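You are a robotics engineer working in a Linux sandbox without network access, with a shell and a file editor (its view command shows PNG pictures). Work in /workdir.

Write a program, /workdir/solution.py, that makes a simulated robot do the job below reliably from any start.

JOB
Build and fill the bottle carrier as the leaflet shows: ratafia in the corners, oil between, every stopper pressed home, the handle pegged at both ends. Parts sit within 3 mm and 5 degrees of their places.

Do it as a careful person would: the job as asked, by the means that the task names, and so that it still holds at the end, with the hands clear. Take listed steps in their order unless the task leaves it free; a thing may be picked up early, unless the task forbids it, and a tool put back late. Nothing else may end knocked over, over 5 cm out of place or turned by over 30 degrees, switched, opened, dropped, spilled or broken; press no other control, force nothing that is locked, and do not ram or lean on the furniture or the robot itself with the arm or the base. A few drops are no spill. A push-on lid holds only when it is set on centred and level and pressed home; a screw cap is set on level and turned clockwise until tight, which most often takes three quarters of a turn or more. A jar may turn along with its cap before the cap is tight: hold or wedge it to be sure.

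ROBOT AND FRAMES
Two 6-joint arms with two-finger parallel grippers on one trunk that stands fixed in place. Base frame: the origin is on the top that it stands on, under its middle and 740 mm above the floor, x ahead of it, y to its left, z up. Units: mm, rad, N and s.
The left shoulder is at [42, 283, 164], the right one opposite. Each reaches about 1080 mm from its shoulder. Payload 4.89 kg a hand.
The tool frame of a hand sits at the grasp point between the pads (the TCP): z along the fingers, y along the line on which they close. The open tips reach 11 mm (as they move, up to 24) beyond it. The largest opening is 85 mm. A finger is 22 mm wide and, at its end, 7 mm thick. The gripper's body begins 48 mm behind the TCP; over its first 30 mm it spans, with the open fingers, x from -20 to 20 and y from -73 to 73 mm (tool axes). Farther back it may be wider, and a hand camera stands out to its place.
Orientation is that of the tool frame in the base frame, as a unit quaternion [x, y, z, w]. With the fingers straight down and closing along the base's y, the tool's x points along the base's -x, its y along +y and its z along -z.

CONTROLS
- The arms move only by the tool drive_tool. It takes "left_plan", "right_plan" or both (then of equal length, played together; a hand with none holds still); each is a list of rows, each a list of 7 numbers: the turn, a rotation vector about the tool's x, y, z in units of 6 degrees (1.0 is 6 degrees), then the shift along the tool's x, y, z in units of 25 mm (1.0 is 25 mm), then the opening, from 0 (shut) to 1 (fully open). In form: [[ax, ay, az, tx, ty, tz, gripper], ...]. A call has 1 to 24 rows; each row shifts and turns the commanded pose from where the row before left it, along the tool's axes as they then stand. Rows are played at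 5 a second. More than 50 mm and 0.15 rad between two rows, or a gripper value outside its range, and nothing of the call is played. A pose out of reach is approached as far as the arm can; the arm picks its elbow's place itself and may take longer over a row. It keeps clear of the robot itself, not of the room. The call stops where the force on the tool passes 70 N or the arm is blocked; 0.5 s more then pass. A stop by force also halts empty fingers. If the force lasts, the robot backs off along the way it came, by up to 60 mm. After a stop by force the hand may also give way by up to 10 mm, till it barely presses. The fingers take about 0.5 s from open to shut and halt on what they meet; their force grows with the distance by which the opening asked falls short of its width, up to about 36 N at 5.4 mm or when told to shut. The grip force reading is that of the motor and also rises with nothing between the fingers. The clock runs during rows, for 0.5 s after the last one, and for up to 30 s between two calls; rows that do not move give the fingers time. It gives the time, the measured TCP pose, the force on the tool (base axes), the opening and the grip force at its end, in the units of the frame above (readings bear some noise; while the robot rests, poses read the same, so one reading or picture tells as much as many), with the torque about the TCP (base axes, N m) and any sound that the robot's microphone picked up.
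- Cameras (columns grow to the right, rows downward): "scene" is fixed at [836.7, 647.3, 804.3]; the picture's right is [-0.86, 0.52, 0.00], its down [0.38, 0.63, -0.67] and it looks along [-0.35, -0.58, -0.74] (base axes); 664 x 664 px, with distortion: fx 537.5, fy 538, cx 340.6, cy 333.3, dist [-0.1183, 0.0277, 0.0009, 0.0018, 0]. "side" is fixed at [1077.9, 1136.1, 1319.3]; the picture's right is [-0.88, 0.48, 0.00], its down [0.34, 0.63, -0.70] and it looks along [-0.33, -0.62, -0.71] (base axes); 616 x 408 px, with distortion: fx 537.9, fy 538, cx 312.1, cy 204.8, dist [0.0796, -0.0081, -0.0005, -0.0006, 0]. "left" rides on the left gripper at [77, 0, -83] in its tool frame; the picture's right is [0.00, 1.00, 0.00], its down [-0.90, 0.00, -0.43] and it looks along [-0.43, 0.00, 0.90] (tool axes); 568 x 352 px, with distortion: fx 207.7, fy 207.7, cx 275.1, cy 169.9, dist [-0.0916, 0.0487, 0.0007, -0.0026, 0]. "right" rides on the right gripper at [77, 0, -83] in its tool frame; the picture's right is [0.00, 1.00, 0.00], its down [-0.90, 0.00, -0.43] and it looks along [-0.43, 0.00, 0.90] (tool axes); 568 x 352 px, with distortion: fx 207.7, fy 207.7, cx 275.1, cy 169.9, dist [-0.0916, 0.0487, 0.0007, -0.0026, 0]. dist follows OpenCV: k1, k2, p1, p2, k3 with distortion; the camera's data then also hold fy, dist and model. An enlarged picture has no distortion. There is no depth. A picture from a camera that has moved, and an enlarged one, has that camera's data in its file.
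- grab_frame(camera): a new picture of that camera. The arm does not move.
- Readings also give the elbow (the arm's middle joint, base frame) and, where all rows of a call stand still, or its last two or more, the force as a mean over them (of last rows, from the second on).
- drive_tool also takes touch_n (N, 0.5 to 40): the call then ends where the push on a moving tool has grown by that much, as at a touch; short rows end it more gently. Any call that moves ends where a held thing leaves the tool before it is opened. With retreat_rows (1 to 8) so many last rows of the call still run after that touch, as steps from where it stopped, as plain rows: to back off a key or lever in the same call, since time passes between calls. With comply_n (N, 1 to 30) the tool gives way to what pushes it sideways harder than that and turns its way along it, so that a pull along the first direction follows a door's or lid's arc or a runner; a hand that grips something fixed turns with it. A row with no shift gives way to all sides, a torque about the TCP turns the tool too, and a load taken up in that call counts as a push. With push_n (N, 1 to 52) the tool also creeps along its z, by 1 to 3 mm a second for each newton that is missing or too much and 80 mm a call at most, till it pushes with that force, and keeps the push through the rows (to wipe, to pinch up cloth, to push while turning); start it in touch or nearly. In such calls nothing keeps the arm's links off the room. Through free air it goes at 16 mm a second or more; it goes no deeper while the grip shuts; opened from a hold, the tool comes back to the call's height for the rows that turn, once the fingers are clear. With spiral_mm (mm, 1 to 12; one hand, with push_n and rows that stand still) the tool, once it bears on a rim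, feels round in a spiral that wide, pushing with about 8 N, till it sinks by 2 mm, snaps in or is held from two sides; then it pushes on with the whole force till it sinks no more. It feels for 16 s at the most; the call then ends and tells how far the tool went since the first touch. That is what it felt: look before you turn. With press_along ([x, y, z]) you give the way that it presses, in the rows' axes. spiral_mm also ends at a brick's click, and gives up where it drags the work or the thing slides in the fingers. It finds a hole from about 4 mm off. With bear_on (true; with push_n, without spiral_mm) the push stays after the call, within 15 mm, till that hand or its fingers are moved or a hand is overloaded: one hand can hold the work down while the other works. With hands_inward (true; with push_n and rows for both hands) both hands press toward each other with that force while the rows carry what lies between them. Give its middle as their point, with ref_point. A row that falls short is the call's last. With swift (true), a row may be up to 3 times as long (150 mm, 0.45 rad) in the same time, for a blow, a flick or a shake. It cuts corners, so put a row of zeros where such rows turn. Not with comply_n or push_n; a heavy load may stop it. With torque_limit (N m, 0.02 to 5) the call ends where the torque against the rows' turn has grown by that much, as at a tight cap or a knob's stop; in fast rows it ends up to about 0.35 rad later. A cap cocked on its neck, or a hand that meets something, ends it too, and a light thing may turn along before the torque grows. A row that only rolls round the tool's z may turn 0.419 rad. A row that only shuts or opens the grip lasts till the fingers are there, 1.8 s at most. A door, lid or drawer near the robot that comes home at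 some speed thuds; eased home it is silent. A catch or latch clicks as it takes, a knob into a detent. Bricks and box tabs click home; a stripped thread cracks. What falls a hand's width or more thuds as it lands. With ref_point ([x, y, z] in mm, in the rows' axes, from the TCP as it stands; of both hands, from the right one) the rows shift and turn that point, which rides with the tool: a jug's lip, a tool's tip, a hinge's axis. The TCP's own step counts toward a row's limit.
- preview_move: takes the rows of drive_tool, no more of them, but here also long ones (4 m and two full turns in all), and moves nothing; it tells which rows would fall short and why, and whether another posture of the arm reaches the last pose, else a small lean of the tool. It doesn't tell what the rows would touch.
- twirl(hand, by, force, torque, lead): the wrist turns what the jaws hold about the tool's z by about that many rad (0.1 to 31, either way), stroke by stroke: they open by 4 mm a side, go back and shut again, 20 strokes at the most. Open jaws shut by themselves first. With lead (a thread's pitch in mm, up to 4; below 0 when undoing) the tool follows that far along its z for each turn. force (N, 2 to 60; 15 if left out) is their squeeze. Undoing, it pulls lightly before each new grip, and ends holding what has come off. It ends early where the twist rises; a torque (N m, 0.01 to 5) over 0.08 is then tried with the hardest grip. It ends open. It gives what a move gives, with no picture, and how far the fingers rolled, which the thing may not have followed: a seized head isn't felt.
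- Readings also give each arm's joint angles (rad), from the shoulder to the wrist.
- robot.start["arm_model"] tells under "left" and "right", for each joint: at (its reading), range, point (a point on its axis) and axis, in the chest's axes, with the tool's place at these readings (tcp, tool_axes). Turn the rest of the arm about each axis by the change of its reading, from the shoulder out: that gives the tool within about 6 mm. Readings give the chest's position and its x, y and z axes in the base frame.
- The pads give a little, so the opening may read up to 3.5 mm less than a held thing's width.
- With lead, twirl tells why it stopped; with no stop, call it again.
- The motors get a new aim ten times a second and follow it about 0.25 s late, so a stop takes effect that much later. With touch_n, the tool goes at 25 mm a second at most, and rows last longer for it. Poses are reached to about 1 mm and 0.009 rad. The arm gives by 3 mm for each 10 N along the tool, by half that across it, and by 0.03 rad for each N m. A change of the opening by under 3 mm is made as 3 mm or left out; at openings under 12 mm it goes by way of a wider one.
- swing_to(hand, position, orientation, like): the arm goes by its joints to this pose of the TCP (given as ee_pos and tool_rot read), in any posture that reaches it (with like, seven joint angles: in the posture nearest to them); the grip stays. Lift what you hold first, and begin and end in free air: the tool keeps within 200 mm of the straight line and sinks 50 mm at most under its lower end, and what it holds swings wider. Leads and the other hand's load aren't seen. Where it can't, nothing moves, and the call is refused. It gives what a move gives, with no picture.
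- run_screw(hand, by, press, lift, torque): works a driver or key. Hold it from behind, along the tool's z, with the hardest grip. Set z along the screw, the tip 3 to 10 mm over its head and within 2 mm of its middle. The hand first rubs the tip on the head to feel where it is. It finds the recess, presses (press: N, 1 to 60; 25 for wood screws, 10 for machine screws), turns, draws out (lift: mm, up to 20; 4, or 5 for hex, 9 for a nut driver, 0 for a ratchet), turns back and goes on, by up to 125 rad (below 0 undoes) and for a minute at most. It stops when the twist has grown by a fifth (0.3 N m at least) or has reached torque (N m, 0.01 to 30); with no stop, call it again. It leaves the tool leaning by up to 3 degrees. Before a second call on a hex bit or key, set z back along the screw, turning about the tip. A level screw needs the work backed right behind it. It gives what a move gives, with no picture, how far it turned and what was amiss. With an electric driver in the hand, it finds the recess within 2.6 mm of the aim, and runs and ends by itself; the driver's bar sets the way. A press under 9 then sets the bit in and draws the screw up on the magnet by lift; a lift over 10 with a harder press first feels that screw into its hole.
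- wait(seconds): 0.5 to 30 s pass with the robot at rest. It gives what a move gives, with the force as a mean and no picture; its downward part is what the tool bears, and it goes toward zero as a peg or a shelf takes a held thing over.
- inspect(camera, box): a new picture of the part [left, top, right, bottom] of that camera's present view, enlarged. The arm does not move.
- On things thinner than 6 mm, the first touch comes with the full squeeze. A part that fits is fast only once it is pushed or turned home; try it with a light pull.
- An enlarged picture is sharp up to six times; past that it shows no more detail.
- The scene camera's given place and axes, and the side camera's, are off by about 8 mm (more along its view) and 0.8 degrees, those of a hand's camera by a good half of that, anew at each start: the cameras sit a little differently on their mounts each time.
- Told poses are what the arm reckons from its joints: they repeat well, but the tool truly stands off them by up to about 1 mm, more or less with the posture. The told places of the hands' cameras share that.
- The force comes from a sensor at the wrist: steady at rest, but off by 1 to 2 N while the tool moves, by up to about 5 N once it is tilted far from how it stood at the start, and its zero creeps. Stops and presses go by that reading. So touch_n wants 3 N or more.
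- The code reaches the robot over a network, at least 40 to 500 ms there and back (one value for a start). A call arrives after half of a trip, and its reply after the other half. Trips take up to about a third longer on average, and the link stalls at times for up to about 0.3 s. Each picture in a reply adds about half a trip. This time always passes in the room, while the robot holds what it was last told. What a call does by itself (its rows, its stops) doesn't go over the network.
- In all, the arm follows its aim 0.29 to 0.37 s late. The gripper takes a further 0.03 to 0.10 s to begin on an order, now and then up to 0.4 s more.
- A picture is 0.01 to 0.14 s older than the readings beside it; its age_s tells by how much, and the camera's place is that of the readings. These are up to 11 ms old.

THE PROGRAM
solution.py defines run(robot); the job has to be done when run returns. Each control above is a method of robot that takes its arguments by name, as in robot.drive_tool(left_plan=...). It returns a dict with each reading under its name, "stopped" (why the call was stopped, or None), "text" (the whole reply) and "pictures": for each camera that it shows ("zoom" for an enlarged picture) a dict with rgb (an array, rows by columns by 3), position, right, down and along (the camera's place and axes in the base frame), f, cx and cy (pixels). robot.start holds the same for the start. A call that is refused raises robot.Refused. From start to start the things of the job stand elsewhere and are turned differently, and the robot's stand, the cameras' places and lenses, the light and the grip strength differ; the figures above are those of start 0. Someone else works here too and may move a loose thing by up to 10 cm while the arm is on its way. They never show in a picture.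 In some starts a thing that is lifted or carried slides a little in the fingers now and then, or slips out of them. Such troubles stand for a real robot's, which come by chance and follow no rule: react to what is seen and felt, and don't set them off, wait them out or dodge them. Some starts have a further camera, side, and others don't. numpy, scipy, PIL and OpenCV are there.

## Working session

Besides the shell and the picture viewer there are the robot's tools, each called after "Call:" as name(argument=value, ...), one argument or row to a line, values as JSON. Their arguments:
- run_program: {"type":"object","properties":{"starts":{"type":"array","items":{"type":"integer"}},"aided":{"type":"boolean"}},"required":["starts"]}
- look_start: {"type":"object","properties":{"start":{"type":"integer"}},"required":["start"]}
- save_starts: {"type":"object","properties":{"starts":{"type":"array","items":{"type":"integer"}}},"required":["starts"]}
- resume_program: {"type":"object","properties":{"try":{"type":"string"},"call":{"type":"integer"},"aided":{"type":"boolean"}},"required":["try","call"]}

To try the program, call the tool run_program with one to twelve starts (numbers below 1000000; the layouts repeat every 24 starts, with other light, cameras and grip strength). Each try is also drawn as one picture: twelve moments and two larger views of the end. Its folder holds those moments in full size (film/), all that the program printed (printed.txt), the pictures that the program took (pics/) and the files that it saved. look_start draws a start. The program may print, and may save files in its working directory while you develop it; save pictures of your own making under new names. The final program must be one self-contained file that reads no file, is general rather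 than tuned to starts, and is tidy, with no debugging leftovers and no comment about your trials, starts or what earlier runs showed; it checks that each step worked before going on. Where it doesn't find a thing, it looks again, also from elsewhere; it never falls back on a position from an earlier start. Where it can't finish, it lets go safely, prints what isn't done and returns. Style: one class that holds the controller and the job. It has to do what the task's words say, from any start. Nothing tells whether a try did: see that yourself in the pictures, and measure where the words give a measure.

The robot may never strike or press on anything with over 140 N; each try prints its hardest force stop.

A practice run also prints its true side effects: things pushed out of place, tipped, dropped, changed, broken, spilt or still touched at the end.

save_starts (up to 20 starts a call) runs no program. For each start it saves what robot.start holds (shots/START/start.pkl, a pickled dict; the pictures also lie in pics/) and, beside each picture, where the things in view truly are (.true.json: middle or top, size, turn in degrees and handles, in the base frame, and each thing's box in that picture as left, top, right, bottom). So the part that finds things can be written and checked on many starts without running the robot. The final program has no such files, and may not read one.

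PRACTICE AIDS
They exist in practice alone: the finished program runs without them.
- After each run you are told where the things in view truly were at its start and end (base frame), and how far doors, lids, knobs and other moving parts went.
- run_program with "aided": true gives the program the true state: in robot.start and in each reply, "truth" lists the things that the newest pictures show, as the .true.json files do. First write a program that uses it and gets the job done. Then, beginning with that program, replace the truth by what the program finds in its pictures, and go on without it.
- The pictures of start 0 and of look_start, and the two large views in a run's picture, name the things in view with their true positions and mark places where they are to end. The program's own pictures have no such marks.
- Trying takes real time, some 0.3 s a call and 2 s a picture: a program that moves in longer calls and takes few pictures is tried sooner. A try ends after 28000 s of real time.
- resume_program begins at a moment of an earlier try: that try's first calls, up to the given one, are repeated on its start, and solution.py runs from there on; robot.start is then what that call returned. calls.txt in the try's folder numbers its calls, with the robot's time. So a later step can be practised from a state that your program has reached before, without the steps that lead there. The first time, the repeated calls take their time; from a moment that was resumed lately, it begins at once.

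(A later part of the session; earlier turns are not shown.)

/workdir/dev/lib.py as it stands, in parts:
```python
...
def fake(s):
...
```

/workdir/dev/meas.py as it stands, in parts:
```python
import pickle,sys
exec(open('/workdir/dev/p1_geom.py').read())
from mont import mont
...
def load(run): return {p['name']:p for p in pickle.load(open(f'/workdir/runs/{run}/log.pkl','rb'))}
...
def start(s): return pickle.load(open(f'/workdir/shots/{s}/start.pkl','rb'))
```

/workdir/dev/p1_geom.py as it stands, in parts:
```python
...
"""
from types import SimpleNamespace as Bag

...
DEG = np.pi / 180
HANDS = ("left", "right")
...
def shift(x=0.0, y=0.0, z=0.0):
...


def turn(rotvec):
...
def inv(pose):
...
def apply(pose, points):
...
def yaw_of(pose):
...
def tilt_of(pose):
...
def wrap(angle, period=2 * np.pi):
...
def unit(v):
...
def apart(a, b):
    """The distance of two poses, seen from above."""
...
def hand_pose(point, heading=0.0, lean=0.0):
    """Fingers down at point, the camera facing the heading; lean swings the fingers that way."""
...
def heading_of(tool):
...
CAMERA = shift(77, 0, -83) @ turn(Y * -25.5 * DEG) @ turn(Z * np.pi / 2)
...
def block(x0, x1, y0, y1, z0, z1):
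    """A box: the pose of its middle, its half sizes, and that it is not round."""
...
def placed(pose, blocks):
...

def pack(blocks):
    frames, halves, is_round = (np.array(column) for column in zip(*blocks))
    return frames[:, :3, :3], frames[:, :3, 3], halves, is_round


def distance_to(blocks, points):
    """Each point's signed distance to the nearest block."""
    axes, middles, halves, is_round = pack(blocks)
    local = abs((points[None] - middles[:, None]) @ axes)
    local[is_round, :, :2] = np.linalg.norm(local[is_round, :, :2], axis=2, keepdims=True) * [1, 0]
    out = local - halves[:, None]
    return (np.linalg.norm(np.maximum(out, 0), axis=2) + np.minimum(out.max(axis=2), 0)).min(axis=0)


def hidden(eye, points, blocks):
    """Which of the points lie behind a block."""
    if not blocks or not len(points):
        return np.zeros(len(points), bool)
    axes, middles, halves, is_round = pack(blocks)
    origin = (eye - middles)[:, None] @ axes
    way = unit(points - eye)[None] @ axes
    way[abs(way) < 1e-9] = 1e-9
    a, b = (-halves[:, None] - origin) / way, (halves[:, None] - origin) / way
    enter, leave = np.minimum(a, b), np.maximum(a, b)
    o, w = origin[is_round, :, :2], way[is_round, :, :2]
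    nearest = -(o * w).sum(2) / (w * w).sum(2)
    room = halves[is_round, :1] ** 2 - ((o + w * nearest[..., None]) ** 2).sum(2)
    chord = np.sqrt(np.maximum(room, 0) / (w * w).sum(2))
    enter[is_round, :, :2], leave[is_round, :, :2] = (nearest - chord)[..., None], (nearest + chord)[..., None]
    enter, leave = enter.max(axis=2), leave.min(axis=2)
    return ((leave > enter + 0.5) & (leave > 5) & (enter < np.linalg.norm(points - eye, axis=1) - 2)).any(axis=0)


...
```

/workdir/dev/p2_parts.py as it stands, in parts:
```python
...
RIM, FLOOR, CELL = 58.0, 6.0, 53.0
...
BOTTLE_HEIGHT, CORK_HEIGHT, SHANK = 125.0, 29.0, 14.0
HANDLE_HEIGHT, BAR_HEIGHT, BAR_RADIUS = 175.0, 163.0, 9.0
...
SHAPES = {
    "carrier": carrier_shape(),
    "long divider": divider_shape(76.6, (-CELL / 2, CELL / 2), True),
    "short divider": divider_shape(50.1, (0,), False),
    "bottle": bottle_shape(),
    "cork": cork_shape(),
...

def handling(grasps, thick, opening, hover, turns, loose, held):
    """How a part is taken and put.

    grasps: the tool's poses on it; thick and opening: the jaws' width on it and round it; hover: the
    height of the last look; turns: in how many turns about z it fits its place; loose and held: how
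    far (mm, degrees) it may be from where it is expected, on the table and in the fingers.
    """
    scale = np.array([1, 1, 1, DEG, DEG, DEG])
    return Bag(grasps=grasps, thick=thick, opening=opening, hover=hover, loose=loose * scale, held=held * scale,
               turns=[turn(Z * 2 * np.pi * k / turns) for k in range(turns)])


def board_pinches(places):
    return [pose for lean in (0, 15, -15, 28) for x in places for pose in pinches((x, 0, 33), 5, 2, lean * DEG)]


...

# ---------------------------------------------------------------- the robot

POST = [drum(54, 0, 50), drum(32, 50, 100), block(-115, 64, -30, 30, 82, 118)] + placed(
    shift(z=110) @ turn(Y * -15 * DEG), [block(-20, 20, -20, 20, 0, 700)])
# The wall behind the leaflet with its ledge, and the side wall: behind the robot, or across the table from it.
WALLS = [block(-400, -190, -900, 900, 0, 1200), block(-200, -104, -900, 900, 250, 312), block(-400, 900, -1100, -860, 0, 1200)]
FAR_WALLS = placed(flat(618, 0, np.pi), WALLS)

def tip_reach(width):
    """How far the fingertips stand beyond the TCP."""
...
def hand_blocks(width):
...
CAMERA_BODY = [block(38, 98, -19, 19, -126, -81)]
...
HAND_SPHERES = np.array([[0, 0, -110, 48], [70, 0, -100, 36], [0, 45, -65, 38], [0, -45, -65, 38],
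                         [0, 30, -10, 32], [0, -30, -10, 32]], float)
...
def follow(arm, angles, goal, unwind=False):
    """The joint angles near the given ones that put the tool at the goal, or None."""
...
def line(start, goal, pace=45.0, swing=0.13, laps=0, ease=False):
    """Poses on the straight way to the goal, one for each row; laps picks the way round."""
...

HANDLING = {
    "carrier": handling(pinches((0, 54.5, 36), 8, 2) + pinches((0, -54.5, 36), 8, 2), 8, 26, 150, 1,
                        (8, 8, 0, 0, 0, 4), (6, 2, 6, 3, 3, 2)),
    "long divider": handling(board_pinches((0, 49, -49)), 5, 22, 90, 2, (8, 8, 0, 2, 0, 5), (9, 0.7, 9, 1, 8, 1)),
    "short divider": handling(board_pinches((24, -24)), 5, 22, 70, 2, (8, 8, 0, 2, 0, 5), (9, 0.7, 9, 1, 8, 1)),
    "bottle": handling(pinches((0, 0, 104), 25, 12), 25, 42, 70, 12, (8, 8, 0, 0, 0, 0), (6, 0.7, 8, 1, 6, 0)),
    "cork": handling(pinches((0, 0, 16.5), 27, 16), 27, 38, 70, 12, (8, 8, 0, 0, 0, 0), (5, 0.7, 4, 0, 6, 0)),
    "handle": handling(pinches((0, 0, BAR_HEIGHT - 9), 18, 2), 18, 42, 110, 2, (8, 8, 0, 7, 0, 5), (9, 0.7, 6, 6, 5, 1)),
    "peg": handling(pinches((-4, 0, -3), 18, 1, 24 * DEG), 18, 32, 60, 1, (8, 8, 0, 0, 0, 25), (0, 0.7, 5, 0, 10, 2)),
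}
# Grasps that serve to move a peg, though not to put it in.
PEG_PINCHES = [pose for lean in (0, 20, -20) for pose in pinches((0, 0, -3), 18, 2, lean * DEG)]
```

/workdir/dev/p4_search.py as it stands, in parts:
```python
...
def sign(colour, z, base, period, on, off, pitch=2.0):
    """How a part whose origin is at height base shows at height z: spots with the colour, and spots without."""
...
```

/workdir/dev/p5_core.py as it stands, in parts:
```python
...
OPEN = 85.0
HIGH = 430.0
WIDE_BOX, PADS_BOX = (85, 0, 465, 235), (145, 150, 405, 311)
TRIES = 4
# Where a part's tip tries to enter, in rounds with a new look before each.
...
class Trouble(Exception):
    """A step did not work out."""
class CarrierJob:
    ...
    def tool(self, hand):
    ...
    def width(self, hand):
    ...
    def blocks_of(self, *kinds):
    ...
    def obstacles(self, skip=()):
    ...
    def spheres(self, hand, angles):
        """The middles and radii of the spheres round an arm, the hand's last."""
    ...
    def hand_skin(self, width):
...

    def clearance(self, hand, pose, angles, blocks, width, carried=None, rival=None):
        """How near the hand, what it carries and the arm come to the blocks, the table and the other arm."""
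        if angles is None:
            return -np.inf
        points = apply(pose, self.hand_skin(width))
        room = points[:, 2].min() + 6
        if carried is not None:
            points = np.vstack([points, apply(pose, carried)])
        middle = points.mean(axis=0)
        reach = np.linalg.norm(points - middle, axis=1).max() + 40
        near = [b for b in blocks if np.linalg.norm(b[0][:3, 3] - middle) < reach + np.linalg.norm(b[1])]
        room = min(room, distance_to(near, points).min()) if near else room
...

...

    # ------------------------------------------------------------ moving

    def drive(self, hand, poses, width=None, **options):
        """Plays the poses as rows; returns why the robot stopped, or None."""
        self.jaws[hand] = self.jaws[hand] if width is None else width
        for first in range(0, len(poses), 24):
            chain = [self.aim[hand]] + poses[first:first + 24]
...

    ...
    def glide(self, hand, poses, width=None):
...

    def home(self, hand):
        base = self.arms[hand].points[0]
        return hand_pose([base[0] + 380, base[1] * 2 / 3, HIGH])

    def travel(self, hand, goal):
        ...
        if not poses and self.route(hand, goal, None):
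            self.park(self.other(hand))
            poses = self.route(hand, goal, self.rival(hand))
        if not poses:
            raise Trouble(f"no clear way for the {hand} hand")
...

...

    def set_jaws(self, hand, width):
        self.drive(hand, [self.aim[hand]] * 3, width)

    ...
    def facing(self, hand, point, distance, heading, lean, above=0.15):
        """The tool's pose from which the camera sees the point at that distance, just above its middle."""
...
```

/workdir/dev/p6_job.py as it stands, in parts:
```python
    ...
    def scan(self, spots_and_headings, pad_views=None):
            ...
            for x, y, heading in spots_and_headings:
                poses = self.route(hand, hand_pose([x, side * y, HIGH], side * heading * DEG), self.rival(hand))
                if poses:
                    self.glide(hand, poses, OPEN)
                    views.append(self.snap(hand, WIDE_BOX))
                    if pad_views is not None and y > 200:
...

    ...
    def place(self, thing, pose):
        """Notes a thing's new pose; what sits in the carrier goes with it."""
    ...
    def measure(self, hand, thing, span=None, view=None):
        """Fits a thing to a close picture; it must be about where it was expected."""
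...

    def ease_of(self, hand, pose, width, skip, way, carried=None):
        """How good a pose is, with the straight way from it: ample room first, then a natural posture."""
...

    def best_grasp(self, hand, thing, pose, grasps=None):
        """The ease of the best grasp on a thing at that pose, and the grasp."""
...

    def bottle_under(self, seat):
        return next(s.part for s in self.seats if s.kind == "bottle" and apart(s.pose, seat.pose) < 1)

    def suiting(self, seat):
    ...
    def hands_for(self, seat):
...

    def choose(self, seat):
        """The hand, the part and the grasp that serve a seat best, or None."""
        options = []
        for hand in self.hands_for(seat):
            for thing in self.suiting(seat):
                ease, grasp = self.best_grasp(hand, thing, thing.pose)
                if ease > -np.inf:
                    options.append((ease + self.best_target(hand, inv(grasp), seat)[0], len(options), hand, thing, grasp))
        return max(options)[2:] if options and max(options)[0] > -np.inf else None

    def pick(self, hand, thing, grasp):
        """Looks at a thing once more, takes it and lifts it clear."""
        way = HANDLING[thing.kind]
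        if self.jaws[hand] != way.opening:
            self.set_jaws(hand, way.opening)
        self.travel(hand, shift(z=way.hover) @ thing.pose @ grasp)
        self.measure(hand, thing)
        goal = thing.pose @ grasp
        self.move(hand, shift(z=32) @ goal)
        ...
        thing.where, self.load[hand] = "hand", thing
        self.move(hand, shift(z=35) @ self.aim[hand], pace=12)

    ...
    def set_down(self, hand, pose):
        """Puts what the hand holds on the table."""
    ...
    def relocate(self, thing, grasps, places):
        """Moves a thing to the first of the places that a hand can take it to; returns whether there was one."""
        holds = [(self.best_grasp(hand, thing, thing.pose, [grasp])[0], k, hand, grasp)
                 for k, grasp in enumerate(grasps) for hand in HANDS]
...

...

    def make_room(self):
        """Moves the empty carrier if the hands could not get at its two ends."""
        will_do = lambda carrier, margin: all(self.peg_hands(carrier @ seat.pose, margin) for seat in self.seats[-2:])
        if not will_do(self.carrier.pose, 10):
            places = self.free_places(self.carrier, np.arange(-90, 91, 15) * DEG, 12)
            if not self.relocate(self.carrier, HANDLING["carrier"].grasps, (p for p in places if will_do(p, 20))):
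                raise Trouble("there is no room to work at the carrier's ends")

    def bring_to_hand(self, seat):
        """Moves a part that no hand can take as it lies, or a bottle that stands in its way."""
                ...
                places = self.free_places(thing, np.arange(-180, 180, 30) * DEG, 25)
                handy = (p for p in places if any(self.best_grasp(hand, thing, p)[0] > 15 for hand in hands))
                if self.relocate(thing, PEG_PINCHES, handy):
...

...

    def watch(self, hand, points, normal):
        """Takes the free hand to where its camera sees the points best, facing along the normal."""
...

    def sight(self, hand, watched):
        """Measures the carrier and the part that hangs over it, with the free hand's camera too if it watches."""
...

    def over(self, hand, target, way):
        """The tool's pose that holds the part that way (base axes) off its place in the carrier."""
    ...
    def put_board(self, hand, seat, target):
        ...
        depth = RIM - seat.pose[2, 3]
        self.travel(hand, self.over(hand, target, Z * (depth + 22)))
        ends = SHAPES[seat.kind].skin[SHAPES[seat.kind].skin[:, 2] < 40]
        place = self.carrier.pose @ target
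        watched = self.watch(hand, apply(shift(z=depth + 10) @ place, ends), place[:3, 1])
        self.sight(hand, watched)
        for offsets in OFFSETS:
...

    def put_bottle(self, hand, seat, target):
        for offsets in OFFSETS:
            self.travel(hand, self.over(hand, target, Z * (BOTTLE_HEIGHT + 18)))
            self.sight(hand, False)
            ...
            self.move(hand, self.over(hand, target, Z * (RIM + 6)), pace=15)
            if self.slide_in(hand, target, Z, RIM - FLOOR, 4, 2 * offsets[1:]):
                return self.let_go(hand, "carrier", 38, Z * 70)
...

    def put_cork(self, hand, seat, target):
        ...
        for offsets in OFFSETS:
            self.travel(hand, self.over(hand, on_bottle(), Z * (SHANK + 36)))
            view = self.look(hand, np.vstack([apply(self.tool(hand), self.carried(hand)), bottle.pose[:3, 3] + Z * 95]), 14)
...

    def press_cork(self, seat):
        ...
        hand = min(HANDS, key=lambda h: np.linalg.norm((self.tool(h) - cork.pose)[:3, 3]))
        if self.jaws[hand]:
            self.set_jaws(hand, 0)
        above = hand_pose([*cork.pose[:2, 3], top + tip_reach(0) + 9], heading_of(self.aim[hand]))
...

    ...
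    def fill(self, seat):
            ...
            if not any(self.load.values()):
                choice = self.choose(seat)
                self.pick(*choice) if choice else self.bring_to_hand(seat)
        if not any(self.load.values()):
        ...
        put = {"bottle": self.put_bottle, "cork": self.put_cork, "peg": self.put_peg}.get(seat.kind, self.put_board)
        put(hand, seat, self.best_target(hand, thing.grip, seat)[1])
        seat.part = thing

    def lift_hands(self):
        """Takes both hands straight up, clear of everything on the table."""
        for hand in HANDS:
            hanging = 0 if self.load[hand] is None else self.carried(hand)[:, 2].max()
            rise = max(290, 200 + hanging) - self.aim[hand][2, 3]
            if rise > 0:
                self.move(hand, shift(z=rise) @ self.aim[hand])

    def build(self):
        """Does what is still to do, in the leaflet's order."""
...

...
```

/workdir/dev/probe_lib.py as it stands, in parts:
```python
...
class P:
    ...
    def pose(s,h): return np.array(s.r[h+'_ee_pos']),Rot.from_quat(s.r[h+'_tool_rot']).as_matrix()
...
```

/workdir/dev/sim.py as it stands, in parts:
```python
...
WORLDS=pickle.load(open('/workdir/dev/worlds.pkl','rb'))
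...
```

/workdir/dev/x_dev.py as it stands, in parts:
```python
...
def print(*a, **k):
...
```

```bash
cd /workdir; cat dev/lib.py; cat > /tmp/a.py <<'E'
exec(open('/workdir/dev/sim.py').read())
np.set_printoptions(precision=2,suppress=True,linewidth=160)
st=start(0)
for h in HANDS:
    m=st['arm_model'][h]; print(h)
    for k in ('at','range','point','axis','tcp'): print(k,np.array(m[k]).tolist())
for n in range(24):
    w=WORLDS[n]; st=start(n)
    print(n,np.round(st['arm_model']['left']['point'][0]),np.round(st['arm_model']['right']['point'][0]),' '.join(t.kind[:4]+'(%.0f,%.0f|%.0f)'%(*t.pose[:2,3],yaw_of(t.pose)/DEG) for t in w['things'] if t.kind in('leaflet','carrier','handle','long divider','short divider','peg')))
E
python3 /tmp/a.py
```

```text
import pickle,sys,time,glob,json
sys.path.insert(0,"/workdir/dev")
for _f in sorted(glob.glob('/workdir/dev/p[1-4]_*.py')): exec(compile(open(_f).read(),_f,'exec'))
_s=open('/workdir/dev/meas.py').read(); exec(_s[_s.index('from mont'):].replace('def edges(','def edges0(').replace('def ray(','def ray0('))
def draw(view,items,z=1,gamma=.8):
    im=cv2.resize((255*(view.rgb[:,:,::-1]/255.)**gamma).astype('u1'),None,fx=z,fy=z,interpolation=cv2.INTER_CUBIC)
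    for it in items:
        part,pose=it[:2]; m=match(part,pose,view,2,it[2] if len(it)>2 else ())
        for p,f,o in zip(project(view,apply(pose,m.points)),m.found,m.offset):
            cv2.circle(im,tuple(np.round((p+.5)*z-.5).astype(int).tolist()),1 if z>1.5 else 0,(0,255,0) if f and abs(o)<1.2 else (255,0,255),-1)
    return im
def P3(p): return '(%.1f %.1f %.1f | %.2f tilt %.2f)'%(*p[:3,3],yaw_of(p)/DEG,tilt_of(p)/DEG)
exec(compile(''.join(open(f).read() for f in sorted(glob.glob('/workdir/dev/p[5-7]_*.py'))),'p5','exec'))
def fake(s):
    return CarrierJob(Bag(start=start(s)))
def views_of(run,mounts=None,pre=''):
    out=[]
    for p in pickle.load(open(f'/workdir/runs/{run}/log.pkl','rb')):
        if not p['name'].startswith(pre): continue
        m=mounts[p['hand']] if mounts else CAMERA
        v=Bag(rgb=cv2.imdecode(p['png'],1),pose=p['tool']@m,f=p['f'],centre=p['centre'],blockers=placed(p['tool'],hand_blocks(max(p['width'],0))),slopes={},hand=p['hand'],tool=p['tool'],name=p['name'],width=p['width'])
        out.append(v)
    return out
from lay import things as truth_of
S8=[0,1,2,10,11,13,15,21]
def survey_views(s):
    M=pickle.load(open('/tmp/mounts.pkl','rb'))
    return views_of(f'008_start{s}',{h:M[s,h][0] for h in HANDS},'survey')

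def dev(run):
    return pickle.load(open(glob.glob(f'/workdir/runs/{run}*/dev.pkl')[0],'rb'))
def dview(D,i,pose=None):
    p=D['views'][i]
    return Bag(rgb=cv2.imdecode(p['jpg'],1),pose=p['tool']@D['mount'][p['hand']] if pose is None else pose,f=p['f'],centre=p['centre'],blockers=list(p['blockers']),slopes={},hand=p['hand'],tool=p['tool'],id=i)
def show(run,ks,cols=3,z=1,guess=False):
    D=dev(run); ims=[]
    for k in ks:
        f=D['fits'][k]
        for i,pose in f['views']:
            im=draw(dview(D,i,pose),[(SHAPES[f['kind']],f['guess' if guess else 'pose'],f['blockers'])],z); cv2.putText(im,f'fit{k} v{i}',(4,14),0,.5,(0,255,255)); ims.append(im)
    mont(ims,cols)

def restore(run):
    D=dev(run); j=CarrierJob.__new__(CarrierJob); vars(j).update(D['job']); j.skins={}; return j
def checkpoint(run,n):
    import zlib
    D=dev(run); j=CarrierJob.__new__(CarrierJob); vars(j).update(pickle.loads(zlib.decompress(D['checks'][n]))); j.skins={}
    j.read={}
    for h in HANDS:
        j.read.update({h+'_ee_pos':j.aim[h][:3,3],h+'_tool_rot':Rotation.from_matrix(j.aim[h][:3,:3]).as_quat(),h+'_width':j.jaws[h],h+'_joint angles':j.posture(h,j.aim[h])})
    return j
left
at [0.13299, -0.28606, 0.0, 1.81793, 1.53188, 1.57045, 0.13265]
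range [[-2.96706, 2.96706], [-1.65806, 1.95477], [0.0, 0.0], [0.03491, 2.86234], [-1.15192, 4.76475], [-2.96706, 2.96706], [-3.05433, 3.05433]]
point [[60.0, 420.0, 0.0], [41.7, 283.2, 0.0], [41.7, 283.2, 0.0], [-59.8, 429.0, 407.8], [328.5, 377.0, 423.0], [311.6, 251.2, 423.0], [410.7, 237.9, 323.0]]
axis [[0.0, 0.0, -1.0], [0.1326, 0.9912, 0.0], [0.0, 0.0, 0.0], [0.1326, 0.9912, 0.0], [-0.1326, -0.9912, 0.0], [0.9912, -0.1326, -0.0001], [0.0002, 0.0004, 1.0]]
tcp [410.7, 237.8, 181.0]
right
at [0.00698, 0.25499, 0.0, 1.47306, 1.72805, 1.5701, 0.00646]
range [[-2.96706, 2.96706], [-1.65806, 1.95477], [0.0, 0.0], [0.03491, 2.86234], [-1.15192, 4.76475], [-2.96706, 2.96706], [-3.05433, 3.05433]]
point [[60.0, -420.0, 0.0], [59.0, -282.0, 0.0], [59.0, -282.0, 0.0], [167.2, -412.3, 411.3], [554.3, -409.6, 349.9], [553.4, -282.6, 349.9], [653.4, -281.8, 249.9]]
axis [[0.0, 0.0, 1.0], [-0.0069, 1.0, 0.0], [0.0, 0.0, 0.0], [-0.0069, 1.0, 0.0], [0.0069, -1.0, 0.0], [-1.0, -0.0069, 0.0001], [-0.0001, 0.0006, -1.0]]
tcp [653.4, -281.7, 107.8]
0 [ 60. 420.   0.] [  60. -420.    0.] leaf(278,88|7) carr(457,31|80) hand(411,442|2) long(364,-178|71) shor(406,-192|71) shor(449,-208|71) peg(561,126|-76) peg(639,16|89)
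1 [ 60. 420.   0.] [  60. -420.    0.] leaf(278,-110|-3) carr(416,-69|6) hand(474,357|7) long(384,-305|73) shor(470,-332|73) shor(427,-320|73) peg(670,-67|119) peg(618,87|-126)
2 [ 60. 420.   0.] [  60. -420.    0.] leaf(271,-98|6) carr(448,-91|39) hand(452,279|177) long(356,-345|96) shor(401,-340|96) shor(445,-335|96) peg(660,-54|-82) peg(597,-69|-59)
3 [ 60. 420.   0.] [  60. -420.    0.] leaf(297,-60|7) carr(438,38|93) hand(464,475|178) long(365,-184|83) shor(409,-190|83) shor(454,-196|83) peg(614,35|89) peg(559,101|94)
4 [ 60. 420.   0.] [  60. -420.    0.] leaf(304,5|-4) carr(436,-52|67) hand(420,365|-3) long(311,-319|116) shor(392,-281|116) shor(351,-300|116) peg(598,-123|-134) peg(584,39|-106)
5 [ 60. 420.   0.] [  60. -420.    0.] leaf(292,-52|7) carr(466,-29|92) hand(501,368|161) long(364,-240|91) shor(409,-239|91) shor(454,-238|91) peg(586,65|-89) peg(619,-88|-167)
6 [ 60. 420.   0.] [  60. -420.    0.] leaf(275,-53|6) carr(473,-54|87) hand(417,363|153) long(342,-251|75) shor(385,-263|74) shor(428,-275|75) peg(641,-185|-117) peg(568,-1|-79)
7 [ 60. 420.   0.] [  60. -420.    0.] leaf(273,-100|0) carr(419,2|88) hand(508,379|146) long(317,-179|82) shor(361,-185|82) shor(406,-192|82) peg(600,4|-65) peg(521,-97|101)
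8 [ 60. 420.   0.] [  60. -420.    0.] leaf(280,-55|-7) carr(482,-8|73) hand(462,414|164) long(351,-235|96) shor(396,-230|96) shor(440,-226|96) peg(640,76|-96) peg(624,-62|126)
9 [ 60. 420.   0.] [  60. -420.    0.] leaf(309,-107|1) carr(429,-53|80) hand(428,368|5) long(391,-260|98) shor(480,-247|98) shor(436,-254|98) peg(616,57|-75) peg(650,-38|59)
10 [ 60. 420.   0.] [  60. -420.    0.] leaf(302,16|-4) carr(469,-5|87) hand(329,317|-0) long(348,-218|89) shor(393,-218|89) shor(438,-219|89) peg(588,144|-94) peg(617,15|14)
11 [ 60. 420.   0.] [  60. -420.    0.] leaf(282,-36|9) carr(432,-25|94) hand(365,388|2) long(349,-271|94) shor(394,-267|94) shor(439,-264|94) peg(662,-37|115) peg(657,80|-123)
12 [ 60. 420.   0.] [  60. -420.    0.] leaf(289,-8|-2) carr(450,38|109) hand(419,441|12) long(365,-172|94) shor(410,-168|94) shor(455,-165|94) peg(605,65|40) peg(658,-1|56)
13 [ 60. 420.   0.] [  60. -420.    0.] leaf(282,-59|5) carr(412,37|97) hand(335,439|27) long(358,-172|61) shor(397,-194|61) shor(437,-216|61) peg(600,47|-80) peg(536,72|170)
14 [ 60. 420.   0.] [  60. -420.    0.] leaf(304,-21|0) carr(465,-21|86) hand(557,379|177) long(338,-274|94) shor(383,-271|94) shor(428,-268|94) peg(565,81|-81) peg(569,-39|-79)
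15 [ 60. 420.   0.] [  60. -420.    0.] leaf(395,125|-174) carr(191,1|90) hand(278,-398|164) long(331,219|108) shor(289,206|108) shor(246,192|108) peg(78,50|125) peg(87,-120|61)
16 [ 60. 420.   0.] [  60. -420.    0.] leaf(294,-52|-1) carr(445,63|93) hand(482,472|12) long(394,-204|69) shor(478,-237|69) shor(436,-220|69) peg(596,56|-46) peg(570,-9|17)
17 [ 60. 420.   0.] [  60. -420.    0.] leaf(267,-75|0) carr(380,-18|102) hand(370,391|10) long(328,-278|106) shor(371,-266|106) shor(415,-253|106) peg(513,-48|73) peg(538,110|6)
18 [ 60. 420.   0.] [  60. -420.    0.] leaf(302,-71|4) carr(447,-128|87) hand(510,259|176) long(336,-389|83) shor(426,-399|83) shor(381,-394|83) peg(584,-243|-176) peg(563,-79|-71)
19 [ 60. 420.   0.] [  60. -420.    0.] leaf(295,-111|1) carr(431,-102|64) hand(496,319|164) long(404,-327|98) shor(494,-316|98) shor(449,-321|98) peg(564,-117|-101) peg(663,-121|-93)
20 [ 60. 420.   0.] [  60. -420.    0.] leaf(284,59|3) carr(431,-20|71) hand(505,375|160) long(379,-232|97) shor(468,-221|97) shor(424,-226|97) peg(640,32|-99) peg(547,-35|-95)
21 [ 60. 420.   0.] [  60. -420.    0.] leaf(307,65|3) carr(469,-46|85) hand(462,325|14) long(262,-259|100) shor(350,-243|100) shor(306,-251|100) peg(616,-27|-82) peg(608,-115|-39)
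22 [ 60. 420.   0.] [  60. -420.    0.] leaf(306,64|-3) carr(428,-45|92) hand(518,354|14) long(296,-244|82) shor(340,-250|82) shor(385,-256|82) peg(592,-140|3) peg(528,-75|-119)
23 [ 60. 420.   0.] [  60. -420.    0.] leaf(285,28|1) carr(452,-32|91) hand(523,352|152) long(325,-281|85) shor(369,-285|85) shor(414,-289|85) peg(584,-61|-153) peg(657,-82|-119)
```

View /workdir/start0/pics/000_scene.png

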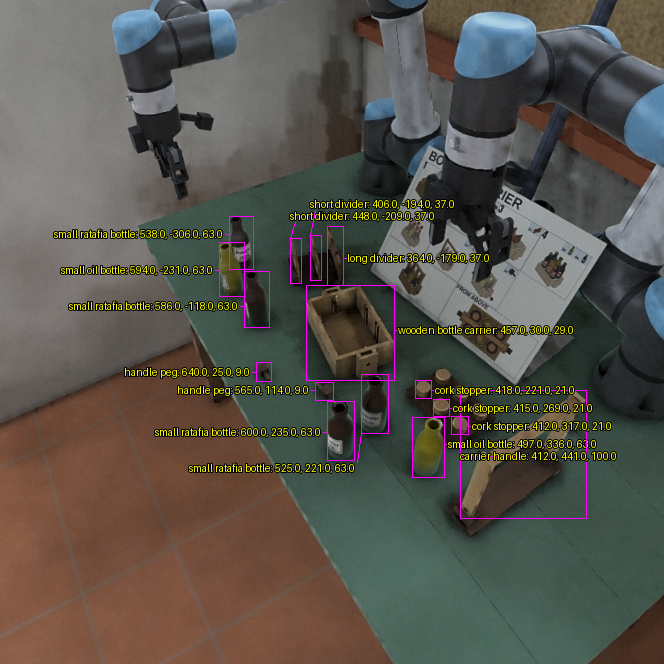

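```bash
cd /workdir; mkdir -p /tmp/bak1; cp dev/p*.py /tmp/bak1/; python3 - <<'E'
import re
def sub(f,a,b,n=1):
    s=open(f).read(); assert s.count(a)>=1,(f,a); open(f,'w').write(s.replace(a,b) if n==0 else s.replace(a,b,n))
def between(f,a,b,new):
    s=open(f).read(); i=s.index(a); j=s.index(b,i); open(f,'w').write(s[:i]+new+s[j:])
p1,p2,p5,p6='dev/p1_geom.py','dev/p2_parts.py','dev/p5_core.py','dev/p6_job.py'
sub(p1,'from types import','import heapq\nfrom itertools import islice\nfrom types import')
between(p1,'def pack(','def hidden(','''def pack(blocks):
    """Blocks as arrays of their axes, middles, half sizes and roundness."""
    frames, halves, is_round = (np.array(column) for column in zip(*blocks))
    return frames[:, :3, :3], frames[:, :3, 3], halves, is_round


def distances(packed, points):
    """The signed distance from each packed block to each point."""
    axes, middles, halves, is_round = packed
    local = abs((points[None] - middles[:, None]) @ axes)
    local[is_round, :, :2] = np.linalg.norm(local[is_round, :, :2], axis=2, keepdims=True) * [1, 0]
    out = local - halves[:, None]
    return np.linalg.norm(np.maximum(out, 0), axis=2) + np.minimum(out.max(axis=2), 0)


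def distance_to(blocks, points):
    return distances(pack(blocks), points).min(axis=0)


''')
between(p2,'def handling(','# ---------------------------------------------------------------- the robot','''def handling(grasps, thick, opening, hover, entry, turns, loose, held):
    """How a part is taken and put.

    grasps: the tool's poses on it; thick and opening: the jaws' width on it and round it; hover: the
    height of the last look; entry: from where it comes into its place; turns: in how many turns about z
    it fits there; loose and held: how far (mm, degrees) it may be from where it is expected, on the
    table and in the fingers.
    """
    scale = np.array([1, 1, 1, DEG, DEG, DEG])
    return Bag(grasps=grasps, thick=thick, opening=opening, hover=hover, entry=entry, loose=loose * scale,
               held=held * scale, turns=[turn(Z * 2 * np.pi * k / turns) for k in range(turns)])


def pinches(point, thick, count, leans=(0,), depth=0.0):
    """Tool poses all round that put the tips of the shut fingers that deep beyond the point."""
    return [turn(Z * 2 * np.pi * k / count) @ hand_pose(point, 0, lean * DEG) @ shift(z=depth - tip_reach(thick))
            for lean in leans for k in range(count)]


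def board_pinches(places):
    return [pose for x in places for pose in pinches((x, 0, 33), 5, 2, (0, 15, -15, 28))]


''')
between(p2,'WALLS = [','FAR_WALLS','''WALLS = [block(-400, -198, -900, 900, 0, 1200), block(-200, -98, -900, 900, 250, 312),
         block(-200, -86, -900, 900, 240, 262), block(-400, 900, -1100, -860, 0, 1200)]
''')
s=open(p2).read(); s=s[:s.index('HANDLING = {')]+'''HANDLING = {
    "carrier": handling(pinches((0, 54.5, 36), 8, 2) + pinches((0, -54.5, 36), 8, 2), 8, 26, 150, None, 1,
                        (8, 8, 0, 0, 0, 4), (6, 2, 6, 3, 3, 2)),
    "long divider": handling(board_pinches((0, 49, -49)), 5, 22, 90, Z * 74, 2, (8, 8, 0, 2, 0, 5), (9, 0.7, 9, 1, 8, 1)),
    "short divider": handling(board_pinches((24, -24)), 5, 22, 70, Z * 74, 2, (8, 8, 0, 2, 0, 5), (9, 0.7, 9, 1, 8, 1)),
    "bottle": handling(pinches((0, 0, 121), 25, 12, (0, 25), 17), 25, 42, 70, Z * 143, 12,
                       (8, 8, 0, 0, 0, 0), (6, 0.7, 8, 1, 6, 0)),
    "cork": handling(pinches((0, 0, 16.5), 27, 16), 27, 38, 70, Z * 50, 12, (8, 8, 0, 0, 0, 0), (5, 0.7, 4, 0, 6, 0)),
    "handle": handling(pinches((0, 0, BAR_HEIGHT), 18, 2, (0, 18, -18, 33, -33), 11), 18, 42, 90, Z * 68, 2,
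                       (12, 12, 0, 7, 0, 5), (9, 0.7, 6, 6, 5, 1)),
    "peg": handling(pinches((-4, 0, -3), 18, 1, (24,)), 18, 32, 60, X * -36, 1, (8, 8, 0, 0, 0, 25), (0, 0.7, 5, 0, 10, 2)),
}
# Grasps that serve to move a peg, though not to put it in.
PEG_PINCHES = pinches((0, 0, -3), 18, 2, (0, 20, -20))


'''; open(p2,'w').write(s)
sub(p5,'HIGH = 430.0\n','HIGH = 430.0\nAMPLE = 22.0\n')
between(p5,'    def clearance(','    # ------------------------------------------------------------ moving','''    def arm_room(self, hand, angles, packed, rival):
        """How near an arm's links come to the packed blocks, to its own hand and to the other arm."""
        if angles is None:
            return -np.inf
        middles, radii = self.spheres(hand, angles)
        links, last = slice(0, -len(HAND_SPHERES)), slice(-len(HAND_SPHERES) - 6, None)
        upper = np.flatnonzero(self.arms[hand].links <= 1)
        room = (distances(packed, middles[links]) - radii[links]).min()
        room = min(room, gap((middles[upper], radii[upper]), (middles[last], radii[last])))
        return room if rival is None else min(room, gap((middles, radii), rival) - 12)

    def gauge(self, hand, width, blocks, carried=None, rival=None):
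        """A function that tells how much room, up to AMPLE, the arm, the hand and its load have at a pose."""
        packed, own = pack(blocks), self.hand_skin(width)
        points = own if carried is None else np.vstack([own, carried])
        cells, cell_of = np.unique(np.round(points / 30) * 30, axis=0, return_inverse=True)

        def room(pose, angles):
            least = min(AMPLE, self.arm_room(hand, angles, packed, rival), apply(pose, own)[:, 2].min() + 6)
            close = distances(packed, apply(pose, cells)) < least + 26
            if close.any():
                near = [column[close.any(axis=1)] for column in packed]
                least = min(least, distances(near, apply(pose, points[close.any(axis=0)[cell_of.ravel()]])).min())
            return least

        return Bag(hand=hand, room=room, lowest=lambda pose: apply(pose, points)[:, 2].min(), laden=carried is not None)

    def present_gauge(self, hand):
        return self.gauge(hand, self.jaws[hand], self.obstacles(), self.carried(hand), self.rival(hand))

    def posture(self, hand, pose):
        """The joint angles for a pose, whichever way the wrist has to turn to get there."""
        arm = self.arms[hand]
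        seed = arm.at.copy()
        seed[-1] += wrap(heading_of(pose) - heading_of(arm.tool)) * np.sign(arm.axes[-1, 2])
        return follow(arm, seed, pose, unwind=True)

    def postures(self, hand, angles, poses):
        """The joint angles at poses that follow closely on one another; None from where they are out of reach."""
        for pose in poses:
            angles = None if angles is None else follow(self.arms[hand], angles, pose)
            yield angles

    def room(self, gauge, poses, enough=0.0):
        """The least room along the poses; the search ends once it is not enough."""
        least = AMPLE
        for pose, angles in zip(poses, self.postures(gauge.hand, self.posture(gauge.hand, poses[0]), poses)):
            least = min(least, gauge.room(pose, angles))
            if least <= enough:
                break
        return least

    def carried(self, hand):
        thing = self.load[hand]
        return None if thing is None else apply(thing.grip, SHAPES[thing.kind].skin)

    def rival(self, hand, pose=None):
        """The spheres round the other arm as it stands, or as it would with its tool at a pose."""
        other = self.other(hand)
        return self.spheres(other, self.angles(other) if pose is None else self.posture(other, pose))

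    def home(self, hand):
        base = self.arms[hand].points[0]
        return hand_pose([base[0] + 400, base[1] * 2 / 3, HIGH + 90])

    def corners(self, gauge, start, goal):
        """Poses that a way may pass: above its ends, farther out, toward the other arm, and at home."""
        base, home = self.arms[gauge.hand].points[0], self.home(gauge.hand)
        poses = [start, goal] + [home] * (not gauge.laden)
        for end in (start, goal):
            out = unit((end[:3, 3] - base) * [1, 1, 0])
            rises = [45] + [z - gauge.lowest(end) for z in (155, 210, 290) if z > gauge.lowest(end) + 10]
            asides = (0 * X, out * 110, out * 220, out * -90, Y * -120 * np.sign(base[1]))
            poses += [shift(*aside + Z * rise) @ end for rise in rises for aside in asides]
            poses.append(shift(*(home - end)[:3, 3]) @ end)
        return [Bag(pose=pose, low=gauge.lowest(pose), heading=heading_of(pose), rows=None) for pose in poses]

    def stretch(self, gauge, a, b, ends):
        """The rows from one corner to the next and by how much they lack good room; None if they are not clear."""
        if not hasattr(b, "angles"):
            b.angles = self.posture(gauge.hand, b.pose)
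            b.room = gauge.room(b.pose, b.angles)
        allowed = lambda pose, slope: min(end.room - 2 + np.linalg.norm((pose - end.pose)[:3, 3]) * slope for end in ends)
        if b.room < min(4, allowed(b.pose, 0.025)):
            return None
        spin = (b.angles[-1] - a.angles[-1]) * np.sign(self.arms[gauge.hand].axes[-1, 2])
        laps = round((spin - wrap(b.heading - a.heading)) / (2 * np.pi))
        pace = 20 if min(a.low, b.low) < 190 and apart(a.pose, b.pose) > 20 else 30 if gauge.laden else 48
        rows, lack = line(a.pose, b.pose, pace, 0.11 if gauge.laden else 0.14, laps, ease=True), 0.0
        for pose, angles in zip(rows, self.postures(gauge.hand, a.angles, rows)):
            room = gauge.room(pose, angles)
            if room < min(4, allowed(pose, 0.025)):
                return None
            lack = max(lack, min(15, allowed(pose, 0.08)) - room)
        return rows, lack

    def route(self, gauge, start, goal):
        """The rows' poses on a clear way, or None. Short ways that pass above the bottles are preferred."""
        corners = self.corners(gauge, start, goal)
        first, last = ends = corners[:2]
        for end in ends:
            end.angles = self.posture(gauge.hand, end.pose)
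            end.room = gauge.room(end.pose, end.angles)
        if last.room < 0 or first.angles is None:
            return None
        length = lambda a, b: np.linalg.norm((a.pose - b.pose)[:3, 3]) + 40 * (a is not b)
        risk = lambda a, b: apart(a.pose, b.pose) * np.interp(min(a.low, b.low), (140, 154, 209), (3, 0.5, 0))
        queue = [(0.0, 0, 0, 0.0, [])]
        while queue:
            guess, here, before, cost, rows = heapq.heappop(queue)
            corner = corners[here]
            if corner.rows is None and rows is None:
                found = self.stretch(gauge, corners[before], corner, ends)
                if found:
                    toll = 25 * found[1]
                    heapq.heappush(queue, (guess + toll, here, before, cost + toll, corners[before].rows + found[0]))
            elif corner.rows is None:
                corner.rows = rows
                if corner is last:
                    return rows
                for k, then in enumerate(corners):
                    total = cost + length(corner, then) + risk(corner, then)
                    heapq.heappush(queue, (total + 1.2 * length(then, last), k, here, total, None))
        return None

''')
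sub(p1,'def hidden(','''def gap(some, others):
    """The least distance between two sets of spheres, each given as middles and radii."""
    return (np.linalg.norm(some[0][:, None] - others[0], axis=2) - some[1][:, None] - others[1]).min()


def hidden(''')
between(p5,'    def home(self, hand):\n        base = self.arms[hand].points[0]\n        return hand_pose([base[0] + 380','    def set_jaws','''    def clear_part(self, hand, poses):
        """The first of the poses, for as long as the arm's links stay clear."""
        packed, rival, angles = pack(self.obstacles()), self.rival(hand), self.angles(hand)
        limit = min(self.arm_room(hand, angles, packed, rival), 0) - 4
        clear = [self.arm_room(hand, at, packed, rival) > limit for at in self.postures(hand, angles, poses)]
        return poses[:(clear + [False]).index(False)]

    def go(self, hand, goal, width=None):
        """Takes the hand to the goal round everything known, if there is a way; returns whether there was."""
        poses = self.route(self.present_gauge(hand), self.aim[hand], goal)
        if poses:
            self.glide(hand, poses, width)
        return bool(poses)

    def travel(self, hand, goal):
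        if not self.go(hand, goal):
            self.park(self.other(hand))
            if not self.go(hand, goal):
                raise Trouble(f"no clear way for the {hand} hand")

    def park(self, hand):
        """Takes a hand up and aside; what it holds stays upright."""
        goal = self.home(hand)
        if self.load[hand]:
            goal = shift(*(goal - self.aim[hand])[:3, 3]) @ self.aim[hand]
        if np.linalg.norm((goal - self.aim[hand])[:3, 3]) > 10:
            self.go(hand, goal)

''')
sub(p5,'''        self.jaws[hand] = self.jaws[hand] if width is None else width
        for first''','''        if len(self.clear_part(hand, poses)) < len(poses):
            raise Trouble(f"the {hand} arm has no room for its move")
        self.jaws[hand] = self.jaws[hand] if width is None else width
        for first''')
sub(p6,'''                poses = self.route(hand, hand_pose([x, side * y, HIGH], side * heading * DEG), self.rival(hand))
                if poses:
                    self.glide(hand, poses, OPEN)
''','''                if self.go(hand, hand_pose([x, side * y, HIGH], side * heading * DEG), OPEN):
''')
between(p6,'    def ease_of(','    def bottle_under','''    def planning_gauge(self, hand, width, skip, carried=None):
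        """A gauge for work that is done with the other hand parked."""
        return self.gauge(hand, width, self.obstacles(skip), carried, self.rival(hand, self.home(self.other(hand))))

    def ease_of(self, gauge, pose, way):
        """How good a pose is, with the straight way from it: ample room first, then a natural posture."""
        room = self.room(gauge, [shift(*way * t) @ pose for t in (0, 0.25, 0.6, 1)], 1.0)
        if room <= 1.0:
            return -np.inf
        base, wrist = abs(self.posture(gauge.hand, pose)[[0, -1]])
        return 10 * min(room, 14) ** 0.5 - 1.5 * wrist - 8 * base - 40 * max(wrist - 2.75, 0) - 14 * tilt_of(pose)

    def holds(self, things, hands, grasps=None, pose=None):
        """The ways to take one of the things, where it is or at the pose; the easiest first."""
        found = []
        for thing, hand in ((thing, hand) for thing in things for hand in hands):
            way = HANDLING[thing.kind]
            gauge = self.planning_gauge(hand, way.opening, [thing])
            for grasp in grasps or way.grasps:
                ease = self.ease_of(gauge, (thing.pose if pose is None else pose) @ grasp, Z * way.hover)
                found.append(Bag(ease=ease, hand=hand, thing=thing, grasp=grasp, gauge=gauge))
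        return sorted((hold for hold in found if hold.ease > -np.inf), key=lambda hold: -hold.ease)

    def can_bring(self, hand, thing, grip, start, goal):
        """Whether the hand has a way between two poses with the thing in it."""
        gauge = self.planning_gauge(hand, HANDLING[thing.kind].thick, [thing], apply(grip, SHAPES[thing.kind].skin))
        return self.route(gauge, start, goal) is not None

    def best_target(self, hand, thing, grip, start, seat):
        """The ease of the best way round in which the hand brings a part into its seat, and that place."""
        way, pose = HANDLING[seat.kind], self.carrier.pose @ seat.pose
        gauge = self.planning_gauge(hand, way.thick + 8, [thing, self.bottle_under(seat) if seat.kind == "cork" else None])
        entry = pose[:3, :3] @ way.entry
        options = [(self.ease_of(gauge, pose @ spin @ inv(grip), entry), spin) for spin in way.turns]
        for ease, spin in sorted(options, key=lambda option: -option[0])[:3]:
            if ease > -np.inf and self.can_bring(hand, thing, grip, start, shift(*entry) @ pose @ spin @ inv(grip)):
                return ease, seat.pose @ spin
        return -np.inf, None

''')
between(p6,'    def choose(','        self.measure(hand, thing)\n        goal','''    def choose(self, seat):
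        """The hold that serves a seat best, or None."""
        def serves(hold):
            at = hold.thing.pose @ hold.grasp
            hold.ease += self.best_target(hold.hand, hold.thing, inv(hold.grasp), shift(z=LIFT) @ at, seat)[0]
            return hold.ease > -np.inf and self.route(hold.gauge, self.home(hold.hand), shift(z=HANDLING[seat.kind].hover) @ at)

        holds = filter(serves, self.holds(self.suiting(seat), self.hands_for(seat)))
        return max(islice(holds, 3), key=lambda hold: hold.ease, default=None)

    def pick(self, hand, thing, grasp):
        """Looks at a thing once more, takes it and lifts it clear."""
        way = HANDLING[thing.kind]
        self.park(self.other(hand))
        if self.jaws[hand] != way.opening:
            self.set_jaws(hand, way.opening)
        self.travel(hand, shift(z=way.hover) @ thing.pose @ grasp)
''')
sub(p5,'AMPLE = 22.0\n','AMPLE = 22.0\nLIFT = 35.0\n')
sub(p6,'shift(z=35) @ self.aim[hand], pace=12)','shift(z=LIFT) @ self.aim[hand], pace=12)')
between(p6,'        holds = [(self.best_grasp','    def make_room','''        holds = self.holds([thing], HANDS, grasps)
        for pose in places if holds else ():
            for hold in holds:
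                start, goal = (shift(z=LIFT) @ at @ hold.grasp for at in (thing.pose, pose))
                if (self.ease_of(hold.gauge, pose @ hold.grasp, Z * HANDLING[thing.kind].hover) > -np.inf
                        and self.can_bring(hold.hand, thing, inv(hold.grasp), start, goal)):
                    self.pick(hold.hand, thing, hold.grasp)
                    self.set_down(hold.hand, pose)
                    return True
        return False

    def peg_hands(self, place, margin):
        """The hands that have room to put a peg into that place."""
        tall, low = POST + self.walls + self.blocks_of("leaflet"), POST + self.blocks_of("rack", "tray", "stand")
        grasp = HANDLING["peg"].grasps[0]
        way = [place @ shift(-back, 0, up) @ grasp for back, up in ((0, 0), (36, 0), (45, 60), (60, 150))]
        return [hand for hand in HANDS
                if self.room(self.gauge(hand, 30, tall), way, margin) > margin and abs(self.posture(hand, way[0])[-1]) < 2.9
                and self.room(self.gauge(hand, 30, low, apply(inv(grasp), SHAPES["peg"].skin)), way[:2]) > 2]

''')
sub(p6,'will_do(self.carrier.pose, 10)','will_do(self.carrier.pose, 7)')
sub(p6,'will_do(p, 20)','will_do(p, 18)')
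sub(p6,'any(self.best_grasp(hand, thing, p)[0] > 15 for hand in hands)','any(hold.ease > 12 for hold in self.holds([thing], hands, pose=p))')
between(p6,'    def watch(','    def sight(','''    def watch(self, hand, points, normal, later):
        """Takes the free hand to where its camera sees the points best, facing along the normal.

        It stays clear of the working hand's later poses. Returns whether there was such a place.
        """
        free = self.other(hand)
        rival = [np.concatenate(column) for column in zip(*(self.rival(free, pose) for pose in [self.aim[hand]] + later))]
        gauge = self.gauge(free, OPEN, self.obstacles(), rival=rival)
        blocks = self.obstacles(skip=[self.carrier]) + placed(self.tool(hand), hand_blocks(self.width(hand)) + CAMERA_BODY)
        options = []
        for heading in np.arange(-180, 180, 15) * DEG:
            for lean, distance in ((30, 340), (15, 340), (0, 340), (30, 450), (12, 450), (-5, 450)):
                pose = self.facing(free, points.mean(axis=0), distance, heading, -lean * DEG * WATCH_SIGN)
                if self.room(gauge, [pose]) > 15:
                    seen = 1 - hidden((pose @ self.mount[free])[:3, 3], points, blocks).mean()
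                    square = min(abs(np.cos(heading) * normal[0] + np.sin(heading) * normal[1]), 0.8)
                    effort = abs(self.posture(free, pose) - self.angles(free)).sum()
                    options.append((3 * seen + 2 * square + lean * DEG - distance / 500 - 0.06 * effort, pose))
        return any(self.go(free, pose, OPEN) for _, pose in sorted(options, key=lambda option: -option[0])[:6])

''')
sub(p6,'-lean * DEG * WATCH_SIGN','lean * DEG')
sub(p6,"place[:3, 1])\n","place[:3, 1], [self.over(hand, target, 0 * Z)])\n")
sub(p6,'Z * (depth + 22)))','HANDLING[seat.kind].entry))')
sub(p6,'Z * (BOTTLE_HEIGHT + 18)))','HANDLING["bottle"].entry))')
sub(p6,'Z * (SHANK + 36)))','HANDLING["cork"].entry))')
sub(p6,'RIM - FLOOR, 4, 2 *','RIM - FLOOR, 12, 2 *')
sub(p6,"        if self.jaws[hand]:\n            self.set_jaws(hand, 0)","        self.park(self.other(hand))\n        if self.jaws[hand]:\n            self.set_jaws(hand, 0)")
sub(p6,'''                choice = self.choose(seat)
                self.pick(*choice) if choice else self.bring_to_hand(seat)''','''                hold = self.choose(seat)
                self.pick(hold.hand, hold.thing, hold.grasp) if hold else self.bring_to_hand(seat)''')
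sub(p6,'''        put(hand, seat, self.best_target(hand, thing.grip, seat)[1])
''','''        target = self.best_target(hand, thing, thing.grip, self.aim[hand], seat)[1]
        if target is None:
            raise Trouble(f"there is no way to bring the {seat.kind} to its place")
        put(hand, seat, target)
''')
between(p6,'    def lift_hands','    def build','''    def lift_hands(self):
        """Takes both hands straight up, clear of the things on the table, as far as the arms have room."""
        for hand in HANDS:
            rise = 200 - self.present_gauge(hand).lowest(self.aim[hand])
            poses = self.clear_part(hand, line(self.aim[hand], shift(z=rise) @ self.aim[hand], 20, ease=True))
            if rise > 0 and poses:
                self.glide(hand, poses)

''')
E
grep -n "lean" dev/p6_job.py | head; python3 - <<'E'
exec(open('/workdir/dev/lib.py').read())
j=fake(0)
for lean in (30,0,-30):
    p=j.facing('left',np.array([400,0,50.]),340,0,lean*DEG); c=p@CAMERA; print(lean,np.round(p[:3,3]),np.round(c[:3,3]),np.round(c[:3,2],2))
E
```

```text
297:            for lean, distance in ((30, 340), (15, 340), (0, 340), (30, 450), (12, 450), (-5, 450)):
298:                pose = self.facing(free, points.mean(axis=0), distance, heading, lean * DEG)
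303:                    options.append((3 * seen + 2 * square + lean * DEG - distance / 500 - 0.06 * effort, pose))
30 [260.   0. 249.] [151.   0. 282.] [ 0.82  0.   -0.57]
0 [378.   0. 292.] [301.   0. 375.] [ 0.43  0.   -0.9 ]
-30 [502.   0. 271.] [477.   0. 381.] [-0.08  0.   -1.  ]
```

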